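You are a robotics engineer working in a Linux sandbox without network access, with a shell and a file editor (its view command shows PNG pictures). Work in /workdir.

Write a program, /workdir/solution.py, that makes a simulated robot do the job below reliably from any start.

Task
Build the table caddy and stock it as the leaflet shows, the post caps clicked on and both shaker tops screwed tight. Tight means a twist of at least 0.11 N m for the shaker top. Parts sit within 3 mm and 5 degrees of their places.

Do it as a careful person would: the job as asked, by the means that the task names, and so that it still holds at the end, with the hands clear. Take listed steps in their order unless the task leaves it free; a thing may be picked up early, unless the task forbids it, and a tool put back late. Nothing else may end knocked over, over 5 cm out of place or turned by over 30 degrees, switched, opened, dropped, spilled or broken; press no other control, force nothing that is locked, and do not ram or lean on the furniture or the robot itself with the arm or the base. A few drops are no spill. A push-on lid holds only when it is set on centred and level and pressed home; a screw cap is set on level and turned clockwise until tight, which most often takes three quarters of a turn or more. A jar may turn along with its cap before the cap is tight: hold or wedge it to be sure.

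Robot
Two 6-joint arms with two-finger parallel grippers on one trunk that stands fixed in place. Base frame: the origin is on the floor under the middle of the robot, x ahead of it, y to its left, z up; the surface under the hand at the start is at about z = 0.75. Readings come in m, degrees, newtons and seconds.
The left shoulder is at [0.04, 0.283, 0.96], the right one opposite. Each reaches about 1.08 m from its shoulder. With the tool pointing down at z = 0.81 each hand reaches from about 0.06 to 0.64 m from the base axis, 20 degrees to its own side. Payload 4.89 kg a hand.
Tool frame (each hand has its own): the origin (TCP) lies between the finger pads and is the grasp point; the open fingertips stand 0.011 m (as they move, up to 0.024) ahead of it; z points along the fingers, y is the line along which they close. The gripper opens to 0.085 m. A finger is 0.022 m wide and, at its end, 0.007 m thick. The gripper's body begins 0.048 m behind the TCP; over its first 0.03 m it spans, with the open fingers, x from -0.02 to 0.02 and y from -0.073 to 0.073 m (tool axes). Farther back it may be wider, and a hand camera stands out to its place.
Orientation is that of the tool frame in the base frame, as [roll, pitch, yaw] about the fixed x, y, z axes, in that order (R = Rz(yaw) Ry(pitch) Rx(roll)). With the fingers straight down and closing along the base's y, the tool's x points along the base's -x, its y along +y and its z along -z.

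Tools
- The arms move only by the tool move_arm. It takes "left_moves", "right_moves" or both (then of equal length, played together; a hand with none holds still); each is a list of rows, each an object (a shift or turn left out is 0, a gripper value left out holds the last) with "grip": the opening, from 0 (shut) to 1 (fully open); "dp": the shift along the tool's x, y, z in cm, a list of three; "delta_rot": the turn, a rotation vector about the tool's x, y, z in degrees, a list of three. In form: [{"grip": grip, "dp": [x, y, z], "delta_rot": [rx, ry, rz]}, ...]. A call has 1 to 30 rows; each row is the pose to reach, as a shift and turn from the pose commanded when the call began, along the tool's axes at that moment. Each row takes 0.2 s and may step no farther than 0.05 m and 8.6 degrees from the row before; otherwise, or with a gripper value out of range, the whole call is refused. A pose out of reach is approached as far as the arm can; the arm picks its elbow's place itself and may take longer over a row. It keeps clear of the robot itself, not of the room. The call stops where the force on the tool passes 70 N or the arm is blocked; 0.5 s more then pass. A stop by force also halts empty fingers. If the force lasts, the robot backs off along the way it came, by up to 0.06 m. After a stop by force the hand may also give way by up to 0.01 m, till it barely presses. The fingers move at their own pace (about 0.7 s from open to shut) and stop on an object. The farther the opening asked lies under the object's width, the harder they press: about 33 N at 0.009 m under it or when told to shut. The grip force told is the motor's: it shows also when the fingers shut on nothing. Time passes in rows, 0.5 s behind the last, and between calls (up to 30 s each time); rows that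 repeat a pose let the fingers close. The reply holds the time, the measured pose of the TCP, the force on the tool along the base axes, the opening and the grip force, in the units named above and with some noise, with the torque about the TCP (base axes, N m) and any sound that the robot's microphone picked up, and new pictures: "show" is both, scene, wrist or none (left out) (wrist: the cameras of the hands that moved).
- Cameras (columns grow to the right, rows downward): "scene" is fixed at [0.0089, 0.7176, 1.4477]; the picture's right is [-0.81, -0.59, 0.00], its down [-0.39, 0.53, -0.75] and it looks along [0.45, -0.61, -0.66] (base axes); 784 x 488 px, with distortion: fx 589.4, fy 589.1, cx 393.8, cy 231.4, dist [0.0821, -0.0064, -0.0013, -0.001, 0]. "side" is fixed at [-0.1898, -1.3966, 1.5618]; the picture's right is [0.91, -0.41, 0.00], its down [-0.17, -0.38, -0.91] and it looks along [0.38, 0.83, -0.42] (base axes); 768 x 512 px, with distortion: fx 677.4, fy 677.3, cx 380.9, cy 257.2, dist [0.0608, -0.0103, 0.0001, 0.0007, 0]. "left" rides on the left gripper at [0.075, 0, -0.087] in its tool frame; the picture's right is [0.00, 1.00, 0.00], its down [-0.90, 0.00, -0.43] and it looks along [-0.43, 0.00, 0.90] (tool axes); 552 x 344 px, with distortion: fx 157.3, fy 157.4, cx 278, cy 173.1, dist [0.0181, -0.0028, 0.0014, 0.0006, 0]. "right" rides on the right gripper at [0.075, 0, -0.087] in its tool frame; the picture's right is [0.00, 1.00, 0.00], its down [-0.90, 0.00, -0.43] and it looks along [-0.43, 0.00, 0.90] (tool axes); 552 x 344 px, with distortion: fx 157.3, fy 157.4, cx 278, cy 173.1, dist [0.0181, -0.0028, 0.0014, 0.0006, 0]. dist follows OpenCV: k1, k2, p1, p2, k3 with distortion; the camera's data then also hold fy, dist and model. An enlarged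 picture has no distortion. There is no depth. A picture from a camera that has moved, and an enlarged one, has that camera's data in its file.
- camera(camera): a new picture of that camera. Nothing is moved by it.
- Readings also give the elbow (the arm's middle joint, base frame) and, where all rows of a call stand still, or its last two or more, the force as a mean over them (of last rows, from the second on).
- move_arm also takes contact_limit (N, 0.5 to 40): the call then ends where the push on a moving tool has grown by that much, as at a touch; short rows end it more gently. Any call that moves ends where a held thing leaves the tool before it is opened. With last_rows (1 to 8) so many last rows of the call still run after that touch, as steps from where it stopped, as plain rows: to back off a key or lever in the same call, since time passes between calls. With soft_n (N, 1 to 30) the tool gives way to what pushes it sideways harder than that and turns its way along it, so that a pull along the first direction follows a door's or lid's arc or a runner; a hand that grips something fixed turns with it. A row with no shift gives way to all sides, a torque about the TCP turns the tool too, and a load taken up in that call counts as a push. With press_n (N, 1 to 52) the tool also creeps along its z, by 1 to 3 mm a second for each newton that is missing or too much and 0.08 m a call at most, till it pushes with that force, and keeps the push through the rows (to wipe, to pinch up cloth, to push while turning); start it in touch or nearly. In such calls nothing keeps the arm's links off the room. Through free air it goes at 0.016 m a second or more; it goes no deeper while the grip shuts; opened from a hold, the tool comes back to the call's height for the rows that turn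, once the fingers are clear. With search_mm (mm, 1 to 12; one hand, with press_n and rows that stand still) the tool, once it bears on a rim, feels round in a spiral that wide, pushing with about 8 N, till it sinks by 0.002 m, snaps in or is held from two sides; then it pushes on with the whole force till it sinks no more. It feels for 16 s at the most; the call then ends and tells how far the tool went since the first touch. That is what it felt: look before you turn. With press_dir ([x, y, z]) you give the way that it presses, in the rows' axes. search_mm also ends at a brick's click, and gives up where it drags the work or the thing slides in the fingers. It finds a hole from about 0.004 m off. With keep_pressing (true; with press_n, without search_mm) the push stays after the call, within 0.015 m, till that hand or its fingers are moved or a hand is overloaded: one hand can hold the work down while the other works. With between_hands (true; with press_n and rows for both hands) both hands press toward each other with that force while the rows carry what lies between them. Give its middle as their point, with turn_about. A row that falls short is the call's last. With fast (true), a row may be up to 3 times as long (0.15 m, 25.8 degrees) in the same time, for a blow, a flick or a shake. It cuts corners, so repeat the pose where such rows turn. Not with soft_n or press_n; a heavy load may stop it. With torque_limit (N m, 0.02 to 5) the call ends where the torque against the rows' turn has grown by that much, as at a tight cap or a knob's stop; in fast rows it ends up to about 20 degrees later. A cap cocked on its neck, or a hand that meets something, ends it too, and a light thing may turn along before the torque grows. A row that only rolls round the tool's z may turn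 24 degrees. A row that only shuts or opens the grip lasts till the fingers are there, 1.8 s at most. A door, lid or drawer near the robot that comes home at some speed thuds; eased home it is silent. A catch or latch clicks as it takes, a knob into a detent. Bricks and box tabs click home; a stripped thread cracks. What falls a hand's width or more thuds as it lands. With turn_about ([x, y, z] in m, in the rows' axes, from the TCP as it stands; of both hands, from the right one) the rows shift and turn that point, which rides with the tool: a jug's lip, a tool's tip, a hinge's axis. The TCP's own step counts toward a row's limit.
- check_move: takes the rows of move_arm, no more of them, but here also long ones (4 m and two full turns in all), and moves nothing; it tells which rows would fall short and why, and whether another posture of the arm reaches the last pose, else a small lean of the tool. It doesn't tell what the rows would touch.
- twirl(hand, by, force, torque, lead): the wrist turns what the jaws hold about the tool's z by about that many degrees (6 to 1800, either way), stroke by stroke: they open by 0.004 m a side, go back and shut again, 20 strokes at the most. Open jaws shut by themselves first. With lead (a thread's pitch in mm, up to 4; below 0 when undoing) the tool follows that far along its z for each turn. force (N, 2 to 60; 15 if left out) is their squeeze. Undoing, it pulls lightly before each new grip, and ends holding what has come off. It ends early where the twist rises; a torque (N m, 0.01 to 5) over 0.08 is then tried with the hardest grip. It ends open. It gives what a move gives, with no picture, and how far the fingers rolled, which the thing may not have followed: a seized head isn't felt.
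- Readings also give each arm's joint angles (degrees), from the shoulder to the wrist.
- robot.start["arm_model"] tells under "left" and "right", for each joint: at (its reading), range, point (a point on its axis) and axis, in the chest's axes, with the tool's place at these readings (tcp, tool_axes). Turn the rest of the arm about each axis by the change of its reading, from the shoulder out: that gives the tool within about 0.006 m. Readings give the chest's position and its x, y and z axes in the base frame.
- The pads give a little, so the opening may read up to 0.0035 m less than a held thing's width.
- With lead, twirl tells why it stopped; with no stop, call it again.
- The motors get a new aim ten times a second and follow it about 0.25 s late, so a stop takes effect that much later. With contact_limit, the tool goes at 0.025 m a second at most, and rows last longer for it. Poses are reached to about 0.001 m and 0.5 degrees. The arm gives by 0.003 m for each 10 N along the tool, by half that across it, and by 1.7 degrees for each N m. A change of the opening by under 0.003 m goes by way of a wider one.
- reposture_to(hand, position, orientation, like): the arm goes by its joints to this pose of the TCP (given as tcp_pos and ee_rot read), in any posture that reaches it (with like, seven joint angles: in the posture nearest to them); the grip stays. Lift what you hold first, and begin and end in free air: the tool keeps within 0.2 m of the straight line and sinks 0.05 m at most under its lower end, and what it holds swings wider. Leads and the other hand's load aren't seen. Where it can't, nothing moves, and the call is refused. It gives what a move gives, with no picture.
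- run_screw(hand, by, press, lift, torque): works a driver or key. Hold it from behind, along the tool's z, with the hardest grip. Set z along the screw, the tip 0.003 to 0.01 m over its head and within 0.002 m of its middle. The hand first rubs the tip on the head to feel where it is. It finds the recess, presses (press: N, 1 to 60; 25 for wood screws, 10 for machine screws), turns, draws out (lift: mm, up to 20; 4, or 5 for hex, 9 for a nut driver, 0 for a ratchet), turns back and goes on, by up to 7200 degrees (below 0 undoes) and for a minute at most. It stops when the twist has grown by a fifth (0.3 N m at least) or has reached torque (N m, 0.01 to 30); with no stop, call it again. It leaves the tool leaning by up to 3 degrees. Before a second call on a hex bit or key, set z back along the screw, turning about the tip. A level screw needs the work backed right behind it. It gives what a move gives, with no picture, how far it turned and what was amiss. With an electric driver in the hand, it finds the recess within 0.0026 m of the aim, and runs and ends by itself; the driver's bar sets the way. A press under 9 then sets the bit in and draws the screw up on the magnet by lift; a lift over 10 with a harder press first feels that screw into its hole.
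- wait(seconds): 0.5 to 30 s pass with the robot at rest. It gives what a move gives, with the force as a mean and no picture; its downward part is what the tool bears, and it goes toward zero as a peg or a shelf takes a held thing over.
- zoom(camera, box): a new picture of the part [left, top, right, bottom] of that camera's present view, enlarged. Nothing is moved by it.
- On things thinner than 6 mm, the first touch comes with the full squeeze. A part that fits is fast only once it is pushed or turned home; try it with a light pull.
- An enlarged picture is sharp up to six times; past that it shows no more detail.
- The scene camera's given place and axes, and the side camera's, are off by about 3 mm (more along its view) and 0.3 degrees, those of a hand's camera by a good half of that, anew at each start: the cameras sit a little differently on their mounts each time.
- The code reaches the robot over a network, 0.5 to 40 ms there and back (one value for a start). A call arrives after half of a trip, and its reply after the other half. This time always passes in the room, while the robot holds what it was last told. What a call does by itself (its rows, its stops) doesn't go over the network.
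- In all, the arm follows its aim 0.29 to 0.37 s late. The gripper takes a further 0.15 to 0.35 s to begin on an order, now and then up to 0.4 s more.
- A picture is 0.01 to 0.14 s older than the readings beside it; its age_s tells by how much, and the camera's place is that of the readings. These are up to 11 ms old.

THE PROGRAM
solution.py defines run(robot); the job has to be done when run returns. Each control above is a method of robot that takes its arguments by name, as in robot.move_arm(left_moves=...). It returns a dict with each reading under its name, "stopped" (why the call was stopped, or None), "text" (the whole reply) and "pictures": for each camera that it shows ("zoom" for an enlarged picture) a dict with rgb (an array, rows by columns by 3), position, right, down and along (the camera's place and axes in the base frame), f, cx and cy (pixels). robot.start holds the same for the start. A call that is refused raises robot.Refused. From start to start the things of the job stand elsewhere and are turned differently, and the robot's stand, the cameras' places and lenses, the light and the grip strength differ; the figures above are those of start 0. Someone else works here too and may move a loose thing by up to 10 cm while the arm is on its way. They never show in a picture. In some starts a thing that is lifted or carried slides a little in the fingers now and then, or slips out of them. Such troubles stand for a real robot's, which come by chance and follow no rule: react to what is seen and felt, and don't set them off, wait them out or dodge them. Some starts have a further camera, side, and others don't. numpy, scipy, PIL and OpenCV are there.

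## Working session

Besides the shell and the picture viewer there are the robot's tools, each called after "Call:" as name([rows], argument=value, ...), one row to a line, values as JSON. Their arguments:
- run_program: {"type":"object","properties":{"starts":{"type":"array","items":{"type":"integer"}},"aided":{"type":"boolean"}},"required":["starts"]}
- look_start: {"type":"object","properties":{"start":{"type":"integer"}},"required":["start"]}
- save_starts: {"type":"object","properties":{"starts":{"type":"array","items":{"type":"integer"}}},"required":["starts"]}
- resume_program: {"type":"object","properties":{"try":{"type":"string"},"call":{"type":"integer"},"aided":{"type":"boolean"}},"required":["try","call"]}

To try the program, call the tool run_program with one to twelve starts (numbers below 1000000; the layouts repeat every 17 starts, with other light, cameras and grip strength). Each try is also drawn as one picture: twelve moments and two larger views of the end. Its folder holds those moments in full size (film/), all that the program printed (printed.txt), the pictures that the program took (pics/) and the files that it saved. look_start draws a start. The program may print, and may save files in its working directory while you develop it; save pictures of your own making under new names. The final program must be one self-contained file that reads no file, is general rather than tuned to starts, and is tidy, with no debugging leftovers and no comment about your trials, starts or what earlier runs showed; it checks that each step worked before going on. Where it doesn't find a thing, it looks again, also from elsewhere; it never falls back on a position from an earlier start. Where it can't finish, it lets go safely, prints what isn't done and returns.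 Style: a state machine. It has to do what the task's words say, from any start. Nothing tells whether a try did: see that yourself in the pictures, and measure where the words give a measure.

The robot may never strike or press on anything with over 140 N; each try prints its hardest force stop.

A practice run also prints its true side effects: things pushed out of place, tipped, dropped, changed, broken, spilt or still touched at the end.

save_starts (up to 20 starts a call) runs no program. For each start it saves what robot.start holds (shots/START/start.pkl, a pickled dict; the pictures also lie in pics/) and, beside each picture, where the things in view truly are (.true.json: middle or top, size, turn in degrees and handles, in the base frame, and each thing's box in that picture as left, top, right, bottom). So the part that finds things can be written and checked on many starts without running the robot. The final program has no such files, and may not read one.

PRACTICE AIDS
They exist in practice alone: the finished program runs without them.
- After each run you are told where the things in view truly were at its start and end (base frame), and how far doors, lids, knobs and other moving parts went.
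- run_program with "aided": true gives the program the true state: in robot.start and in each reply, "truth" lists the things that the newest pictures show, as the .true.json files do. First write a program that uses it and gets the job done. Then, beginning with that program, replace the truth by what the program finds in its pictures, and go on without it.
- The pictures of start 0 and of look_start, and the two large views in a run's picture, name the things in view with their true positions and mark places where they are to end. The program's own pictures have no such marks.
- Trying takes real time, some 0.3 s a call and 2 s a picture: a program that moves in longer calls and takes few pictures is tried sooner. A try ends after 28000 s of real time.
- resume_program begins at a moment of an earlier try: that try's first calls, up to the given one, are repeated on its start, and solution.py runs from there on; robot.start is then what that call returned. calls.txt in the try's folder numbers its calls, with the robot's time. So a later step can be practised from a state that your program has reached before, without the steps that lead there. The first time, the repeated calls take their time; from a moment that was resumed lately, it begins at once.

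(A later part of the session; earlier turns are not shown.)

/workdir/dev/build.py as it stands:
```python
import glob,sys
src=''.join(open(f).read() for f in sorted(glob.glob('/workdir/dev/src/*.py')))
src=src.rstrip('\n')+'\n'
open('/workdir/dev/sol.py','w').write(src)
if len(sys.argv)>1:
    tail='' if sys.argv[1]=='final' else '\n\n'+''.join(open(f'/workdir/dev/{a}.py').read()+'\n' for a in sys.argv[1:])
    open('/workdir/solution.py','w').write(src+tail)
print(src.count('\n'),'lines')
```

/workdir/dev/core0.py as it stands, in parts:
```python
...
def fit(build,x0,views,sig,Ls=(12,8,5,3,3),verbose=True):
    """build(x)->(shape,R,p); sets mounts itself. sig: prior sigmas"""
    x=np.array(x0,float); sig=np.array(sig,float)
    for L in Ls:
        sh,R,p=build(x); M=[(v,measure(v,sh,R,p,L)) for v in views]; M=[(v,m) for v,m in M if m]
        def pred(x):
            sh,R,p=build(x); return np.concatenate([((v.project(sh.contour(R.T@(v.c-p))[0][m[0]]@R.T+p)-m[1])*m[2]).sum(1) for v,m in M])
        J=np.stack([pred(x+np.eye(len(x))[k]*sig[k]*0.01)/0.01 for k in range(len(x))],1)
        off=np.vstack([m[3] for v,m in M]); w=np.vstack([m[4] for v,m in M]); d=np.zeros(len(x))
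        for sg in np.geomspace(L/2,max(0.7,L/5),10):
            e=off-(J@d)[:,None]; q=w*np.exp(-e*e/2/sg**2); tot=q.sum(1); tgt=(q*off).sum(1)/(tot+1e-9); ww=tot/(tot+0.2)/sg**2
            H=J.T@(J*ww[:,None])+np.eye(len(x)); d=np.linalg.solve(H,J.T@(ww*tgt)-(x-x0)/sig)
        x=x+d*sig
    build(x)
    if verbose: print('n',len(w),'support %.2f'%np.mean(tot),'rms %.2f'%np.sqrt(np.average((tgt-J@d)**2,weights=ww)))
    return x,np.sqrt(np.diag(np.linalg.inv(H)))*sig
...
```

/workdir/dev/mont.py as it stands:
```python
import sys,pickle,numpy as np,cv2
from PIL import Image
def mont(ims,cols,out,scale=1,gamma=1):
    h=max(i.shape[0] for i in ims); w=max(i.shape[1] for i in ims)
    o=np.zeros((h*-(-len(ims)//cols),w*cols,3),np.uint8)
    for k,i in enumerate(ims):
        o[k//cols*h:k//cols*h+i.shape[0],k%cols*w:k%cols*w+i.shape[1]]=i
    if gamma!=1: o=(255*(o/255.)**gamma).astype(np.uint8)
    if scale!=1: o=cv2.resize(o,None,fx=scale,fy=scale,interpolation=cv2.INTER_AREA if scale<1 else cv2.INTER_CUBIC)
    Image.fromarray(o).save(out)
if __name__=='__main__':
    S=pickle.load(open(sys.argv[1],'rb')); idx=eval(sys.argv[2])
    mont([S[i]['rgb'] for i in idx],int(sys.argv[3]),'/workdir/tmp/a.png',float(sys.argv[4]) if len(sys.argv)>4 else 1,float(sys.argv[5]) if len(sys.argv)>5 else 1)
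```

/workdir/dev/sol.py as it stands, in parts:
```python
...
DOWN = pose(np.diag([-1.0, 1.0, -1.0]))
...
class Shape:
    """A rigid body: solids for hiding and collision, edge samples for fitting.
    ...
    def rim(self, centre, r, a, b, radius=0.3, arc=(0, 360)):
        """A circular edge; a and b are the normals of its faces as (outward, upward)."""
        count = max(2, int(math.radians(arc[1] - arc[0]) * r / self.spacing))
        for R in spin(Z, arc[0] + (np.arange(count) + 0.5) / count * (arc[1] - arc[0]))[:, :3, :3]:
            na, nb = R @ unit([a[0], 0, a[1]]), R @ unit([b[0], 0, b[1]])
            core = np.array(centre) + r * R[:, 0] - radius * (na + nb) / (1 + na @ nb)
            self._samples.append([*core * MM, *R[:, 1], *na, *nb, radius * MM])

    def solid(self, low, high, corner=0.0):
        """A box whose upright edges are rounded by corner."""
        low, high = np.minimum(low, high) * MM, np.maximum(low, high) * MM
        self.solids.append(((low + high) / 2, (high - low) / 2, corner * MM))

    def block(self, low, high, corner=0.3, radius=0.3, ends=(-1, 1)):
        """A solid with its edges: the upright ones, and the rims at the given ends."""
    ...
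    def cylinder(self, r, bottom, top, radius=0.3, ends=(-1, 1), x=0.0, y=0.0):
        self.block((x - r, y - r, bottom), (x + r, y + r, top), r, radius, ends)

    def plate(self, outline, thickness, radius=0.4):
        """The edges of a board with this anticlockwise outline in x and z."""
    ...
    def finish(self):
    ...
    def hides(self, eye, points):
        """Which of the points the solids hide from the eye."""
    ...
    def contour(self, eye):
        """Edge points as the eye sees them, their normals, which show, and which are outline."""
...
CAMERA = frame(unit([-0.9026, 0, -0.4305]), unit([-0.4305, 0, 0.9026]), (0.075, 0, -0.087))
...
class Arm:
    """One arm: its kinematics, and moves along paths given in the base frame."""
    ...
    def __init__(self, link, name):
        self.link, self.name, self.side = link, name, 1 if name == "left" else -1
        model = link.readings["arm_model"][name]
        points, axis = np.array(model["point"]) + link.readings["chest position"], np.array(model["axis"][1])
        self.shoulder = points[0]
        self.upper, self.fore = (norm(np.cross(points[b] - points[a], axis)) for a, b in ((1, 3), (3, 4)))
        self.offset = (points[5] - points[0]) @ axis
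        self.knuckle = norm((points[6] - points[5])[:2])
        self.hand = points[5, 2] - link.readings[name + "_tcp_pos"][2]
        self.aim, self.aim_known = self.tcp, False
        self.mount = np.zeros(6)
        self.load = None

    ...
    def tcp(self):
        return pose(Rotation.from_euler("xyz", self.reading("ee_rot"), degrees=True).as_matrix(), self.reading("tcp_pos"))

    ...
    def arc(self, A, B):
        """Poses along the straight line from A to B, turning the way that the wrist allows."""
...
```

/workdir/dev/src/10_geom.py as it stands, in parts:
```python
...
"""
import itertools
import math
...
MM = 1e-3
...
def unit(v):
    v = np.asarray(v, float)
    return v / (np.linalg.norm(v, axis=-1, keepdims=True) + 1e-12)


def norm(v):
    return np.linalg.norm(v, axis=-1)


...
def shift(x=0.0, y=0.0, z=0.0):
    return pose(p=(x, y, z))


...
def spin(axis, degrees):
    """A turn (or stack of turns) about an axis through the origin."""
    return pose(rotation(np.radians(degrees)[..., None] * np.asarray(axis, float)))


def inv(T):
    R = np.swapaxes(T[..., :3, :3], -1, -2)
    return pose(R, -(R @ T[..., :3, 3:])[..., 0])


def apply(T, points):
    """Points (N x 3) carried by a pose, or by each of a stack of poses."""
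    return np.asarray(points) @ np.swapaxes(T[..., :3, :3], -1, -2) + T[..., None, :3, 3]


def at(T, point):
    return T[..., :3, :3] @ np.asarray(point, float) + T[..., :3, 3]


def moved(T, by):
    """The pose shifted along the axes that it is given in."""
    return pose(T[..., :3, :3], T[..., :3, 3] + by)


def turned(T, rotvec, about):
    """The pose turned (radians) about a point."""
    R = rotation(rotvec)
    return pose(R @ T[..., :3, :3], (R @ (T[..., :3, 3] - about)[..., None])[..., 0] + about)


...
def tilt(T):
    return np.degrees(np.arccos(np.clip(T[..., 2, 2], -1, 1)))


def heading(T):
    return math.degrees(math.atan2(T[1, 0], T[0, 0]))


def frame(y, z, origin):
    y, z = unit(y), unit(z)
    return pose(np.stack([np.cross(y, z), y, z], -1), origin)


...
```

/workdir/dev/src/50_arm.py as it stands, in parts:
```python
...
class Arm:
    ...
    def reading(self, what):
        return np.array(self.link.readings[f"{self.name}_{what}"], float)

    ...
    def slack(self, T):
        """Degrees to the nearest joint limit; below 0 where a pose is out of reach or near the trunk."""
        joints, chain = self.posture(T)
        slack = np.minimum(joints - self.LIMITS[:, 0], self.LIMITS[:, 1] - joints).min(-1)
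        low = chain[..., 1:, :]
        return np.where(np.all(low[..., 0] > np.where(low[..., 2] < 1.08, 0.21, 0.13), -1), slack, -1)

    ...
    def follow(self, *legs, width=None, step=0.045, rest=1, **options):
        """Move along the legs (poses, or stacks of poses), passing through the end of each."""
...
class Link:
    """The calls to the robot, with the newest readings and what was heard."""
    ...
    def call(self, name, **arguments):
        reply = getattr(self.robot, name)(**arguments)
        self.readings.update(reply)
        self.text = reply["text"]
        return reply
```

View /workdir/tmp/a.png

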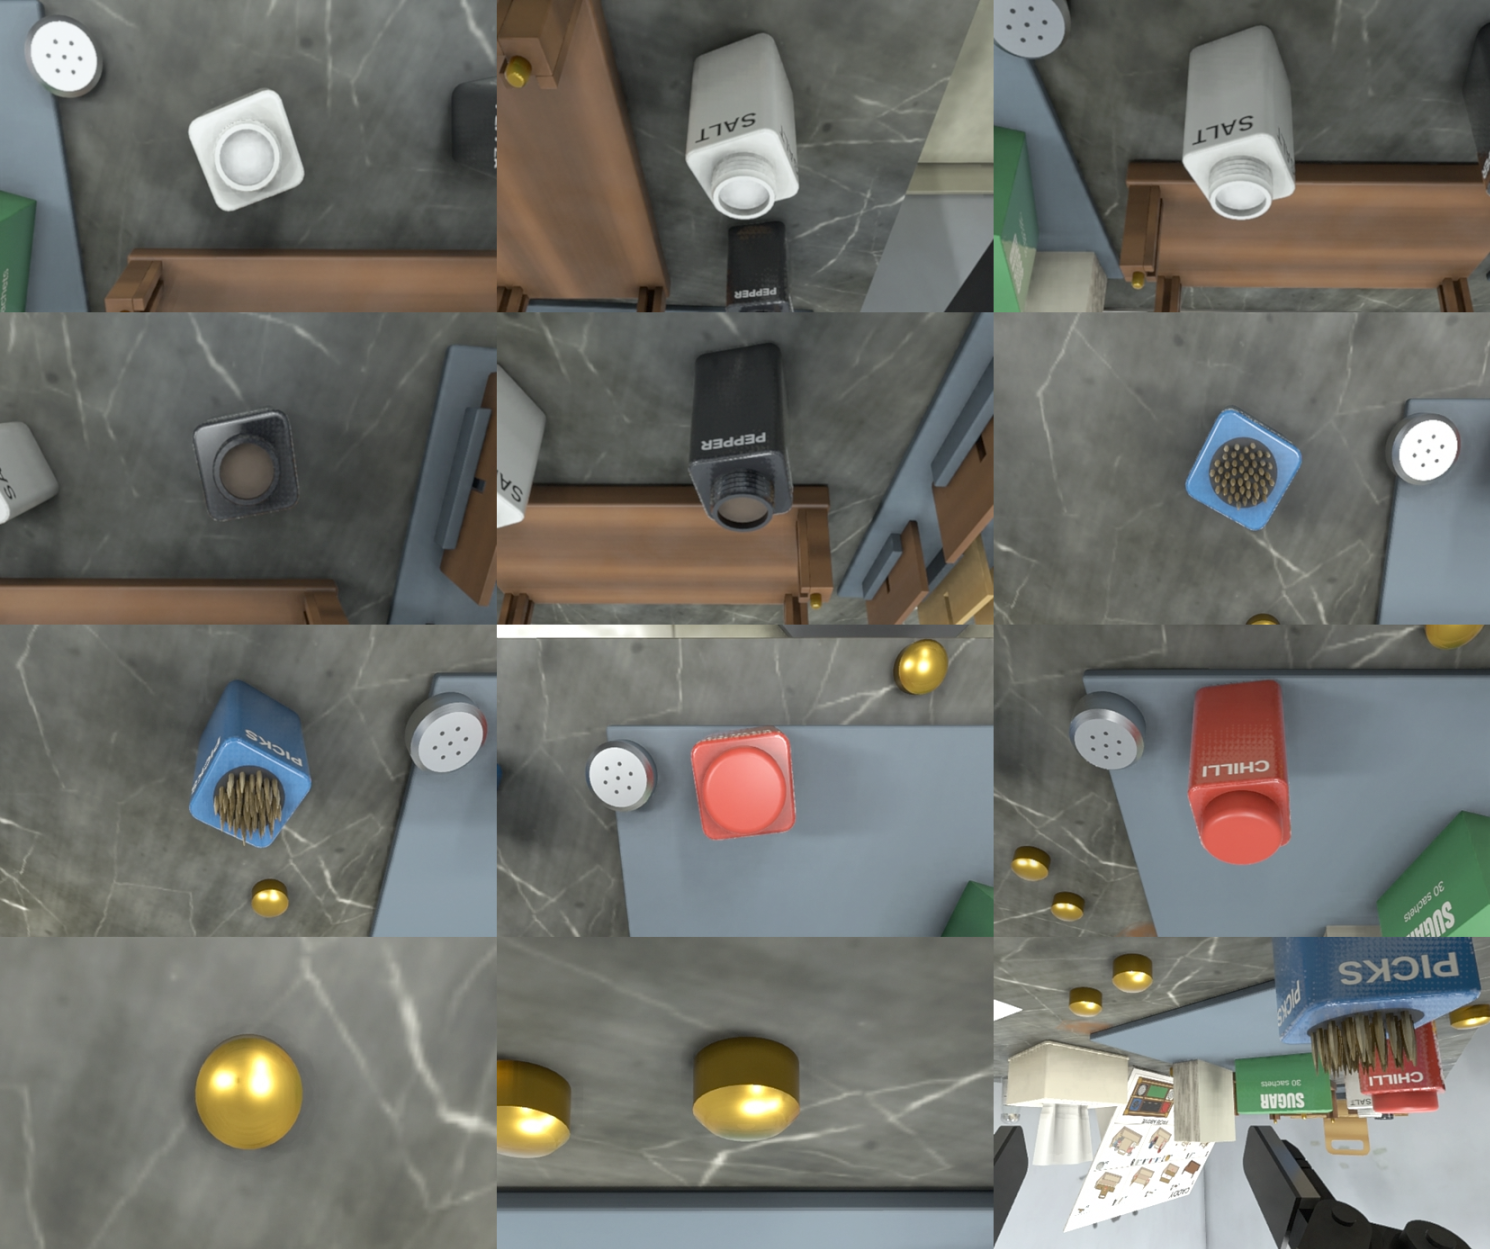

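```bash
cd /workdir; cat > dev/src/30_parts.py <<'EOF'


# ------------------------------------------------------------ the kit's parts

POST = (114, 54.5)
FLOOR, WALL, STUD = 18, 73, 81
CORNERS = list(itertools.product((-1, 1), repeat=2))


def base_shape():
    shape = Shape()
    shape.block((-125, -65.8, 0), (125, 65.8, FLOOR), corner=1, radius=1, ends=(1,))
    for a, b in CORNERS:
        for u0, v0, u1, v1 in [(-4.25, -4.25, 9, 9), (-9, 3, -4.25, 9), (3, -9, 9, -4.25), (-9, -9, -3, -3)]:
            shape.block((a * (POST[0] + u0), b * (POST[1] + v0), FLOOR), (a * (POST[0] + u1), b * (POST[1] + v1), WALL), ends=(1,))
        shape.cylinder(3.45, WALL, STUD, radius=1.9, ends=(1,), x=a * POST[0], y=b * POST[1])
    return shape.finish()


def board_shape(right_half):
    """A board from the right half of its outline, which runs from the foot to the top."""
    shape = Shape()
    shape.plate(right_half + [(-x, z) for x, z in reversed(right_half)], 5)
    shape.solid((-max(right_half)[0], -2.5, 0), (max(right_half)[0], 2.5, 55))
    return shape


def handle_shape():
    shape = board_shape([(111, 0), (111, 27.5), (117, 27.5), (117, 0), (127, 0), (127, 55), (61.5, 55), (61.5, 27.5),
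                         (55.5, 27.5), (55.5, 55), (47.5, 55), (47.5, 135), (32.5, 150)])
    shape.plate([(-35, 112), (-35, 136), (35, 136), (35, 112)], 5)
    shape.solid((-47.5, -2.5, 55), (47.5, 2.5, 139))
    shape.solid((-39, -2.5, 139), (39, 2.5, 150))
    return shape.finish()


def rack_shape(half=(135, 110), cheek=(35, 3.5, 9, 22)):
    shape = Shape(8)
    shape.block((-half[0], -half[1], 0), (half[0], half[1], 8), ends=(1,))
    for (x, y), side in itertools.product(RACK_SLOTS, (-1, 1)):
        shape.block((x - cheek[0], y + side * cheek[1], 8), (x + cheek[0], y + side * cheek[2], cheek[3]), ends=(1,))
    return shape.finish()


def pot_shape(neck, top, half=20.5, corner=6, body=64, round_=1.5, lip=0.8):
    shape = Shape(3)
    shape.block((-half, -half, 0), (half, half, body), corner=corner, radius=round_)
    shape.cylinder(neck, body, top, radius=lip, ends=(1,))
    return shape.finish()


def lid_shape(r, side, crown, top):
    """A cylinder that tapers to a flat crown."""
    shape, slope = Shape(2), (top - side, r - crown)
    shape.cylinder(r, 0, side, ends=(-1,))
    shape.rim((0, 0, side), r, (1, 0), slope)
    shape.rim((0, 0, top), crown, slope, (0, 1))
    shape.solid((-crown, -crown, side), (crown, crown, top), crown)
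    return shape.finish()


def box_shape(length, width, height, radius=0.5, spacing=5):
    shape = Shape(spacing)
    shape.block((-length / 2, -width / 2, 0), (length / 2, width / 2, height), corner=radius, radius=radius)
    return shape.finish()


RACK_SLOTS = [(0, 0), (0, 43), (-68, -43), (68, -43), (-68, -86), (68, -86), (0, 86)]
SHAPES = {
    "base": base_shape(),
    "rack": rack_shape(),
    "mat": box_shape(240, 240, 8, spacing=8),
    "long board": board_shape([(109.5, 0), (109.5, 55)]).finish(),
    "end board": board_shape([(50, 0), (50, 55), (3, 55), (3, 27.5)]).finish(),
    "divider": board_shape([(3, 27.5), (3, 0), (51.5, 0), (51.5, 55)]).finish(),
    "handle": handle_shape(),
    "cap": lid_shape(12, 11, 6, 15),
    "top": lid_shape(17.5, 12, 15, 15),
    "salt": pot_shape(12.5, 78),
    "pepper": pot_shape(12.5, 78),
    "chilli": pot_shape(17.3, 78),
    "picks": pot_shape(14, 80),
    "wad": box_shape(105, 38, 105),
    "carton": box_shape(102, 39, 68),
}
EOF
cat > dev/src/40_sight.py <<'EOF'


# ---------------------------------------------------------------------- sight

class View:
    """An enlarged picture from a hand camera, and the things that stood in its way."""

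    def __init__(self, picture, mount, screens=()):
        self.rgb, self.mount, self.screens = picture["rgb"], mount, list(screens)
        self.given = frame(picture["down"], picture["along"], picture["position"])
        self.focal, self.centre = picture["f"], np.array([picture["cx"], picture["cy"]])
        self.size = np.array(self.rgb.shape[1::-1])
        self.tone = cv2.GaussianBlur(np.sqrt(self.rgb.astype(np.float32) + 8), (0, 0), 0.8)

    @property
    def pose(self):
        return self.given @ pose(cv2.Rodrigues(self.mount[3:])[0], self.mount[:3])

    @property
    def eye(self):
        return self.pose[:3, 3]

    def project(self, points):
        T = self.pose
        local = (points - T[:3, 3]) @ T[:3, :3]
        return self.focal * local[..., :2] / np.maximum(local[..., 2:], 0.005) + self.centre

    def within(self, pixels, border=2):
        return np.all((pixels > border) & (pixels < self.size - 1 - border), -1)

    def screened(self, points, others=()):
        """Which of the points lie behind the hands or behind one of the others (shape, pose)."""
        hidden, eye, middle = np.zeros(len(points), bool), self.eye, points.mean(0)
        way, spread = unit(middle - eye), norm(points - middle).max()
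        for shape, T in [*self.screens, *others]:
            offset = at(T, shape.middle) - eye
            if norm(offset - way * np.clip(offset @ way, 0, norm(middle - eye))) < shape.reach + spread:
                back = inv(T)
                hidden |= shape.hides(at(back, eye), apply(back, points))
        return hidden

    def edges(self, shape, T, reach, others=()):
        """For each contour point in sight: the picture's edges within reach pixels across it."""
        eye = at(inv(T), self.eye)
        points, normals, shown, outline = shape.contour(eye)
        index = np.flatnonzero(shown & self.within(self.project(apply(T, points))))
        probes = points[index] + 0.4 * MM * normals[index]
        if len(index):
            index = index[~(shape.hides(eye, probes) | self.screened(apply(T, probes), others))]
        if len(index) < 4:
            return None
        points = apply(T, points[index])
        pixels = self.project(points)
        along = unit(self.project(points + MM * shape.along[index] @ T[:3, :3].T) - pixels)
        across = np.stack([-along[:, 1], along[:, 0]], 1)
        line = pixels[:, None] + np.arange(-reach - 2, reach + 3)[:, None] * across[:, None]
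        tone = sum(cv2.remap(self.tone, (line + k * along[:, None]).astype(np.float32), None, cv2.INTER_LINEAR,
                             borderMode=cv2.BORDER_REPLICATE) for k in (-1.5, 0, 1.5))
        slope = norm(tone[:, 2:] - tone[:, :-2]) / 6
        before, here, after = slope[:, :-2], slope[:, 1:-1], slope[:, 2:]
        offsets = np.arange(-reach, reach + 1) + np.clip(
            0.5 * (before - after) / np.minimum(before - 2 * here + after, -1e-6), -0.5, 0.5)
        strengths = ((here > before) & (here >= after)) * here ** 2 / (here ** 2 + 0.25 ** 2)
        return Edges(index, points, across, offsets, strengths, outline[index])

    def gradients(self, edges, middle):
        """How the edges move across themselves with a shift and turn of the thing, and of the mount."""
        T = self.pose
        local = (edges.points - T[:3, 3]) @ T[:3, :3]
        pull = np.column_stack([edges.across, -np.sum(edges.across * local[:, :2], 1) / local[:, 2]]) * self.focal / local[:, 2:]
        world = pull @ T[:3, :3].T
        return np.hstack([world, np.cross(edges.points - middle, world)]), -np.hstack([pull, np.cross(local, pull)])


Edges = collections.namedtuple("Edges", "index points across offsets strengths outline")
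Fit = collections.namedtuple("Fit", "pose support count doubt")
MOUNT_PLAY = np.array([0.002] * 3 + [0.003] * 3)


def freedom(shifts, degrees, T=np.eye(4)):
    """The motions that a fit may make: likely shifts (mm) and turns along the axes of T."""
    return np.kron(np.eye(2), T[:3, :3]) * np.concatenate([np.ones(3) * shifts * MM, np.radians(np.ones(3) * degrees)])


def fit(shape, T, views, free, others=(), reaches=(10, 6, 3), mounts=()):
    """Refine a pose till the shape's contour lies on the pictures' edges; the given mounts are refined with it."""
    state = np.concatenate([np.zeros(6), *(mount / MOUNT_PLAY for mount in mounts)])
    for reach in reaches:
        middle, rows, found = at(T, shape.middle), [], []
        for view in views:
            edges = view.edges(shape, T, reach, others)
            if edges:
                of_thing, of_mount = view.gradients(edges, middle)
                rows.append(np.hstack([of_thing @ free, *(of_mount * MOUNT_PLAY * (m is view.mount) for m in mounts)]))
                found.append(edges)
        if not found:
            return Fit(T, 0.0, 0, np.full(6, np.inf))
        J, offsets, strengths = np.vstack(rows), np.vstack([e.offsets for e in found]), np.vstack([e.strengths for e in found])
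        step = np.zeros(len(state))
        for blur in np.geomspace(reach / 2, max(0.7, reach / 5), 8):
            votes = strengths * np.exp(-0.5 * ((offsets - (J @ step)[:, None]) / blur) ** 2)
            total = votes.sum(1)
            weights = total / (total + 0.2) / blur ** 2
            normal = J.T @ (J * weights[:, None]) + np.eye(len(state))
            step = np.linalg.solve(normal, J.T @ (weights * (votes * offsets).sum(1) / (total + 1e-9)) - state)
        state += step
        motion = free @ step[:6]
        T = moved(turned(T, motion[3:], middle), motion[:3])
        for k, mount in enumerate(mounts, 1):
            mount[:] = state[6 * k:6 * k + 6] * MOUNT_PLAY
    doubt = np.sqrt(np.diag(free @ np.linalg.inv(normal)[:6, :6] @ free.T))
    return Fit(T, float(np.minimum(total, 1).mean()), len(total), doubt)
EOF
sed -i 's/^import itertools/import collections\nimport itertools/' dev/src/10_geom.py
python3 dev/build.py
cat > dev/dv.py <<'EOF'
import sys,pickle,json,time
sys.path.insert(0,'/workdir/dev')
from sol import *
from mont import mont
np.set_printoptions(precision=2,suppress=True,linewidth=200)
def overlay(view,items,k=1,gamma=0.75,others=()):
    im=cv2.resize((255*(view.rgb/255.)**gamma).astype(np.uint8),None,fx=k,fy=k,interpolation=cv2.INTER_CUBIC)
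    for shape,T in items:
        e=view.edges(shape,T,2,[o for o in others if o[1] is not T])
        if e:
            for uv in view.project(e.points): cv2.circle(im,tuple(int(a) for a in((uv+.5)*k-.5)*16),int(8*k+4),(255,0,255),-1,cv2.LINE_AA,4)
    return im
def upright(x,y,z,yaw): return shift(x,y,z)@spin(Z,yaw)
def desc(T): return '(%.1f %.1f %.1f) yaw %.2f tilt %.2f'%(*(T[:3,3]*1000),heading(T),tilt(T))
def dimfit(make,d0,sig,groups,reaches=(12,8,5,3,3,2)):
    """groups: list of [T, views, free]"""
    d=np.array(d0,float); sig=np.array(sig,float); n=len(d); G=len(groups); st=np.zeros(n+6*G)
    for reach in reaches:
        sh=make(*d); alts=[]
        for k in range(n):
            for e in (1e-3,-1e-3):
                a=make(*(d+e*np.eye(n)[k]))
                if len(a.core)==len(sh.core): break
            alts.append((a,e))
        rows=[];F=[]
        for gi,(T,views,free) in enumerate(groups):
            for v in views:
                e=v.edges(sh,T,reach)
                if not e: continue
                g=v.gradients(e,at(T,sh.middle))[0]; eye=at(inv(T),v.eye)
                J=np.zeros((len(g),len(st))); J[:,n+6*gi:n+6*gi+6]=g@free
                for k,(a,eps) in enumerate(alts):
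                    if len(a.core)==len(sh.core): J[:,k]=((apply(T,a.contour(eye)[0][e.index])-e.points)*g[:,:3]).sum(1)/eps*sig[k]
                rows.append(J);F.append(e)
        J=np.vstack(rows); off=np.vstack([e.offsets for e in F]); w=np.vstack([e.strengths for e in F]); s=np.zeros(len(st))
        for b in np.geomspace(reach/2,max(0.7,reach/5),8):
            q=w*np.exp(-.5*((off-(J@s)[:,None])/b)**2); t=q.sum(1); ww=t/(t+.2)/b**2
            H=J.T@(J*ww[:,None])+np.eye(len(st)); s=np.linalg.solve(H,J.T@(ww*(q*off).sum(1)/(t+1e-9))-st)
        st+=s; d=d+s[:n]*sig
        for gi,g in enumerate(groups):
            m=g[2]@s[n+6*gi:n+6*gi+6]; g[0]=moved(turned(g[0],m[3:],at(g[0],sh.middle)),m[:3])
    print('dims',d,'+-',np.sqrt(np.diag(np.linalg.inv(H)))[:n]*sig,'support %.2f'%np.minimum(t,1).mean(),[desc(g[0]) for g in groups])
    return make(*d)
EOF
cat > tmp/t1.py <<'EOF'
import sys; sys.path.insert(0,'/workdir/dev')
from dv import *
S=pickle.load(open('runs/006_start0/shots.pkl','rb'))
m=np.zeros(6); V=[View(s,m) for s in S]
t=time.time(); f=fit(SHAPES['base'],upright(.48,.125,.75,-90),V,freedom(3,(0.05,0.05,2)),reaches=(14,10,6,3,3),mounts=[m]); print(time.time()-t,desc(f.pose),f.support,f.count,m*1000)
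print({k:len(s.core) for k,s in SHAPES.items()})
EOF
python3 tmp/t1.py
```

```text
586 lines
0.39260292053222656 (479.8 124.6 749.5) yaw -90.30 tilt 0.05 0.5818068564333395 7406 [ 1.33  0.41  3.71 -4.33 -3.04  0.93]
{'base': 1244, 'rack': 520, 'mat': 240, 'long board': 276, 'end board': 186, 'divider': 190, 'handle': 602, 'cap': 111, 'top': 177, 'salt': 220, 'pepper': 220, 'chilli': 232, 'picks': 228, 'wad': 192, 'carton': 160}
```

```bash
cd /workdir; cat > tmp/t1.py <<'EOF'
import sys; sys.path.insert(0,'/workdir/dev')
from dv import *
S=pickle.load(open('runs/006_start0/shots.pkl','rb'))
print({k:v for k,v in S[3].items() if k!='rgb'})
for s in S[::3]: print(np.array(s['position'])*1000,np.array(s['along']),np.array(s['right']),s['f'],s['cx'],s['cy'])
for tl in (0.001,0.05,1):
  for rs in ((14,10,6,3,3),(14,10,6,4,3,3,3,3,2,2)):
    m=np.zeros(6); V=[View(s,m) for s in S]
    f=fit(SHAPES['base'],upright(.48,.125,.75,-90),V,freedom(3,(tl,tl,2)),reaches=rs,mounts=[m]); print(desc(f.pose),f.support,f.count,m*1000)
EOF
python3 tmp/t1.py
```

```text
{'position': array([0.44, 0.13, 1.06]), 'right': array([-0.,  1., -0.]), 'down': array([0.9 , 0.  , 0.43]), 'along': array([ 0.43, -0.  , -0.9 ]), 'f': 951.6, 'cx': 691.8, 'cy': 266.6, 'age_s': 0.117, 'tag': 'post', 'hand': 'left', 'tcp': (array([0.52, 0.13, 0.97]), array([[-1.,  0.,  0.],
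       [ 0.,  1.,  0.],
       [ 0.,  0., -1.]]))}
[ 444.   126.1 1056.3] [ 0.43 -0.   -0.9 ] [-0.  1. -0.] 365.5 278.1 290.9
[ 444.   126.2 1056.3] [ 0.43 -0.   -0.9 ] [-0.  1. -0.] 951.6 691.8 266.6
[ 478.2   87.5 1059.5] [ 0.    0.43 -0.9 ] [-1.  0. -0.] 954.8 10.0 1039.4
[ 478.3   87.5 1059.5] [ 0.    0.43 -0.9 ] [-1.  0. -0.] 946.4 450.9 83.4
[ 480.6  160.3 1057.4] [ 0.   -0.43 -0.9 ] [ 1.  0. -0.] 953.1 551.4 1038.1
[ 314.7  124.3 1004.3] [ 0.82 -0.   -0.57] [-0.    1.   -0.01] 365.5 274.1 289.9
[ 314.7  124.3 1004.3] [ 0.82 -0.   -0.57] [-0.    1.   -0.01] 950.6 639.0 291.5
[ 377.4   22.1 1016.6] [ 0.55  0.55 -0.63] [-0.71  0.7  -0.  ] 953.1 539.4 1038.1
[ 377.4   22.2 1016.6] [ 0.55  0.55 -0.63] [-0.71  0.7  -0.  ] 946.4 159.8 158.1
[ 386.   235.3 1017.6] [ 0.5  -0.59 -0.64] [ 0.76  0.65 -0.  ] 953.9 74.7 1038.8
(479.8 124.6 749.5) yaw -90.39 tilt 0.00 0.5812727514555134 7408 [ 1.4   0.44  3.7  -4.25 -3.79  2.39]
(479.8 124.6 749.5) yaw -90.39 tilt 0.00 0.5814158358988473 7408 [ 1.41  0.43  3.7  -4.32 -3.83  2.43]
(479.8 124.6 749.5) yaw -90.30 tilt 0.05 0.5818068564333395 7406 [ 1.33  0.41  3.71 -4.33 -3.04  0.93]
(479.8 124.6 749.5) yaw -90.32 tilt 0.05 0.5823137220131787 7407 [ 1.35  0.37  3.69 -4.52 -3.2   1.24]
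(479.8 124.6 749.5) yaw -90.29 tilt 0.06 0.5819811108031209 7406 [ 1.33  0.41  3.71 -4.34 -3.02  0.87]
(479.8 124.6 749.5) yaw -90.31 tilt 0.05 0.5820503439425176 7407 [ 1.34  0.36  3.69 -4.53 -3.14  1.13]
```

```bash
cd /workdir; cat > dev/x0.py <<'EOF'
import pickle, time
SHOTS=[]
def desc(T): return '(%.1f %.1f %.1f) yaw %.2f tilt %.2f'%(*(T[:3,3]*1000),heading(T),tilt(T))
def upright(x,y,z,yaw): return shift(x,y,z)@spin(Z,yaw)
def state(a,tag=''):
    r=a.link.readings; print(tag,'t',r['clock'],desc(a.tcp),'F',a.reading('contact_force'),'M',a.reading('moment'),'w',a.width,r['stopped'])
def go(a,T,h=1.05,width=None,**k):
    h=max(h,a.aim[2,3],T[2,3]); A=moved(a.aim,Z*(h-a.aim[2,3])); B=moved(T,Z*(h-T[2,3]))
    path=a.arc(A,B)
    if a.slack(np.concatenate([path,[T]])).min()<0: print('slack',a.name,desc(T),a.slack(path).min()); return False
    return a.follow(*([A] if A[2,3]>a.aim[2,3]+1e-4 else []),path,*([T] if B[2,3]>T[2,3]+1e-4 else []),width=width,**k)
def station(cam,yaw,pitch=0):
    R=spin(Z,yaw)@spin(Y,-pitch)@DOWN
    return moved(R,np.array(cam)-R[:3,:3]@CAMERA[:3,3])
def snap(a,box,tag=''):
    p=dict(a.link.call('zoom',camera=a.name,box=[float(b) for b in box])['pictures']['zoom']); p.update(tag=tag,hand=a.name,tcp=a.tcp,width=a.width); SHOTS.append(p)
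    return View(p,a.mount)
def peek(a,P,r,tag=''):
    q=at(inv(a.tcp@CAMERA),P); x=q[:2]/q[2]; k=np.clip(172/(157.3*r/q[2]*math.sqrt(1+x[1]**2)),1,6)
    half=np.array([276,172])/k; c=np.clip(157.3*x*(1+0.018*(x@x))+[278,173],half,[552,344]-half)
    return snap(a,[*(c-half),*(c+half)],tag)
def save(): pickle.dump(SHOTS,open('shots.pkl','wb'))
def setup(robot):
    L=Link(robot); return L,Arm(L,'left'),Arm(L,'right')
def park(a): go(a,station((0.35,0.55*a.side,1.22),0))
EOF
cat > dev/x1.py <<'EOF'
def run(robot):
    L,l,r=setup(robot); truth=robot.start['truth']
    pickle.dump(truth,open('truth.pkl','wb'))
    park(r)
    for a,ys in ((l,np.arange(8)*0.08+0.08),(r,-np.arange(8)*0.08)):
        for y in ys:
            go(a,station((0.53,y,1.24),90*a.side)); snap(a,[140,0,416,172],'survey')
        park(a)
    things={}
    for t in truth: things.setdefault(t['name'],[]).append(np.array(t['centre']))
    b=things['caddy base'][0]
    for a in (l,r):
        for dx,dy,z,yaw in ((0,0.13,1.05,0),(0,-0.13,1.05,0),(0.0,0.0,1.08,90*a.side),(0,0,1.08,-90*a.side)):
            if go(a,station((b[0]+dx,b[1]+dy,z),yaw),h=1.0): peek(a,b,0.11,'base')
        for name,cs in things.items():
            for c in cs:
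                if name=='caddy base' or (c[1]>0.02)!=(a is l) or 'board' in name or 'divider' in name: continue
                for d in(-.06,.06):
                    if go(a,station((min(c[0],0.6)-0.01,c[1]+d,1.06),0),h=0.97): peek(a,c,0.07,name)
        if a is l:
            c=np.mean([c for n,cs in things.items() for c in cs if 'board' in n or 'divider' in n],0)
            for d in(-.12,.1):
                go(a,station((c[0],c[1]+d,1.1),0),h=1.0); peek(a,c,0.15,'rack')
        park(a)
    save(); state(l)
EOF
python3 dev/build.py x0 x1
```

```text
586 lines
```

Call:
run_program(starts=[0], aided=true)

```text
start 0: the program ran to its end; ended at 104 s after 87 calls; force stops 0; side effects: none; picture: runs/013_start0/film.png
truly, at the start (base frame, m): caddy base middle [0.48, 0.125, 0.791], turned -90.0 degrees; handle board middle [0.438, 0.48, 0.833], turned -5.0 degrees; long board middle [0.435, 0.44, 0.785], turned -5.0 degrees; end board middle [0.36, 0.359, 0.785], turned -5.0 degrees; cross divider middle [0.357, 0.316, 0.785], turned -5.0 degrees; long board middle [0.431, 0.397, 0.785], turned -5.0 degrees; end board middle [0.496, 0.349, 0.785], turned -5.0 degrees; cross divider middle [0.492, 0.306, 0.785], turned -5.0 degrees; salt pot middle [0.353, 0.069, 0.789], turned 111.0 degrees; pepper pot middle [0.343, 0.198, 0.789], turned 100.0 degrees; chilli pot middle [0.312, -0.217, 0.797], turned -173.0 degrees; toothpick pot middle [0.319, -0.377, 0.79], turned 61.0 degrees; sugar sachet carton middle [0.428, -0.081, 0.792], turned -16.0 degrees; cream napkin wad middle [0.525, -0.095, 0.81], turned -90.0 degrees; post cap middle [0.582, -0.079, 0.757], turned 101.0 degrees; post cap middle [0.427, -0.363, 0.757], turned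 -73.0 degrees
truly, at the end (base frame, m): caddy base middle [0.48, 0.125, 0.791], turned -90.0 degrees; handle board middle [0.438, 0.48, 0.833], turned -5.0 degrees; long board middle [0.435, 0.44, 0.785], turned -5.0 degrees; end board middle [0.36, 0.359, 0.785], turned -5.0 degrees; cross divider middle [0.357, 0.316, 0.785], turned -5.0 degrees; long board middle [0.431, 0.397, 0.785], turned -5.0 degrees; end board middle [0.496, 0.349, 0.785], turned -5.0 degrees; cross divider middle [0.492, 0.306, 0.785], turned -5.0 degrees; salt pot middle [0.353, 0.069, 0.789], turned 111.0 degrees; pepper pot middle [0.343, 0.198, 0.789], turned 100.0 degrees; chilli pot middle [0.312, -0.217, 0.797], turned -173.0 degrees; toothpick pot middle [0.319, -0.377, 0.79], turned 61.0 degrees; sugar sachet carton middle [0.428, -0.081, 0.792], turned -16.0 degrees; cream napkin wad middle [0.525, -0.095, 0.81], turned -90.0 degrees; post cap middle [0.582, -0.079, 0.757], turned 101.0 degrees; post cap middle [0.427, -0.363, 0.757], turned -73.0 degrees
slack right (555.0 255.0 963.0) yaw 180.00 tilt 180.00 -18.0
 t 104.3 (425.8 550.9 1132.9) yaw 179.80 tilt 179.90 F [0.5 0.2 0.3] M [ 0.03 -0.03 -0.03] w 0.0852 None
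```

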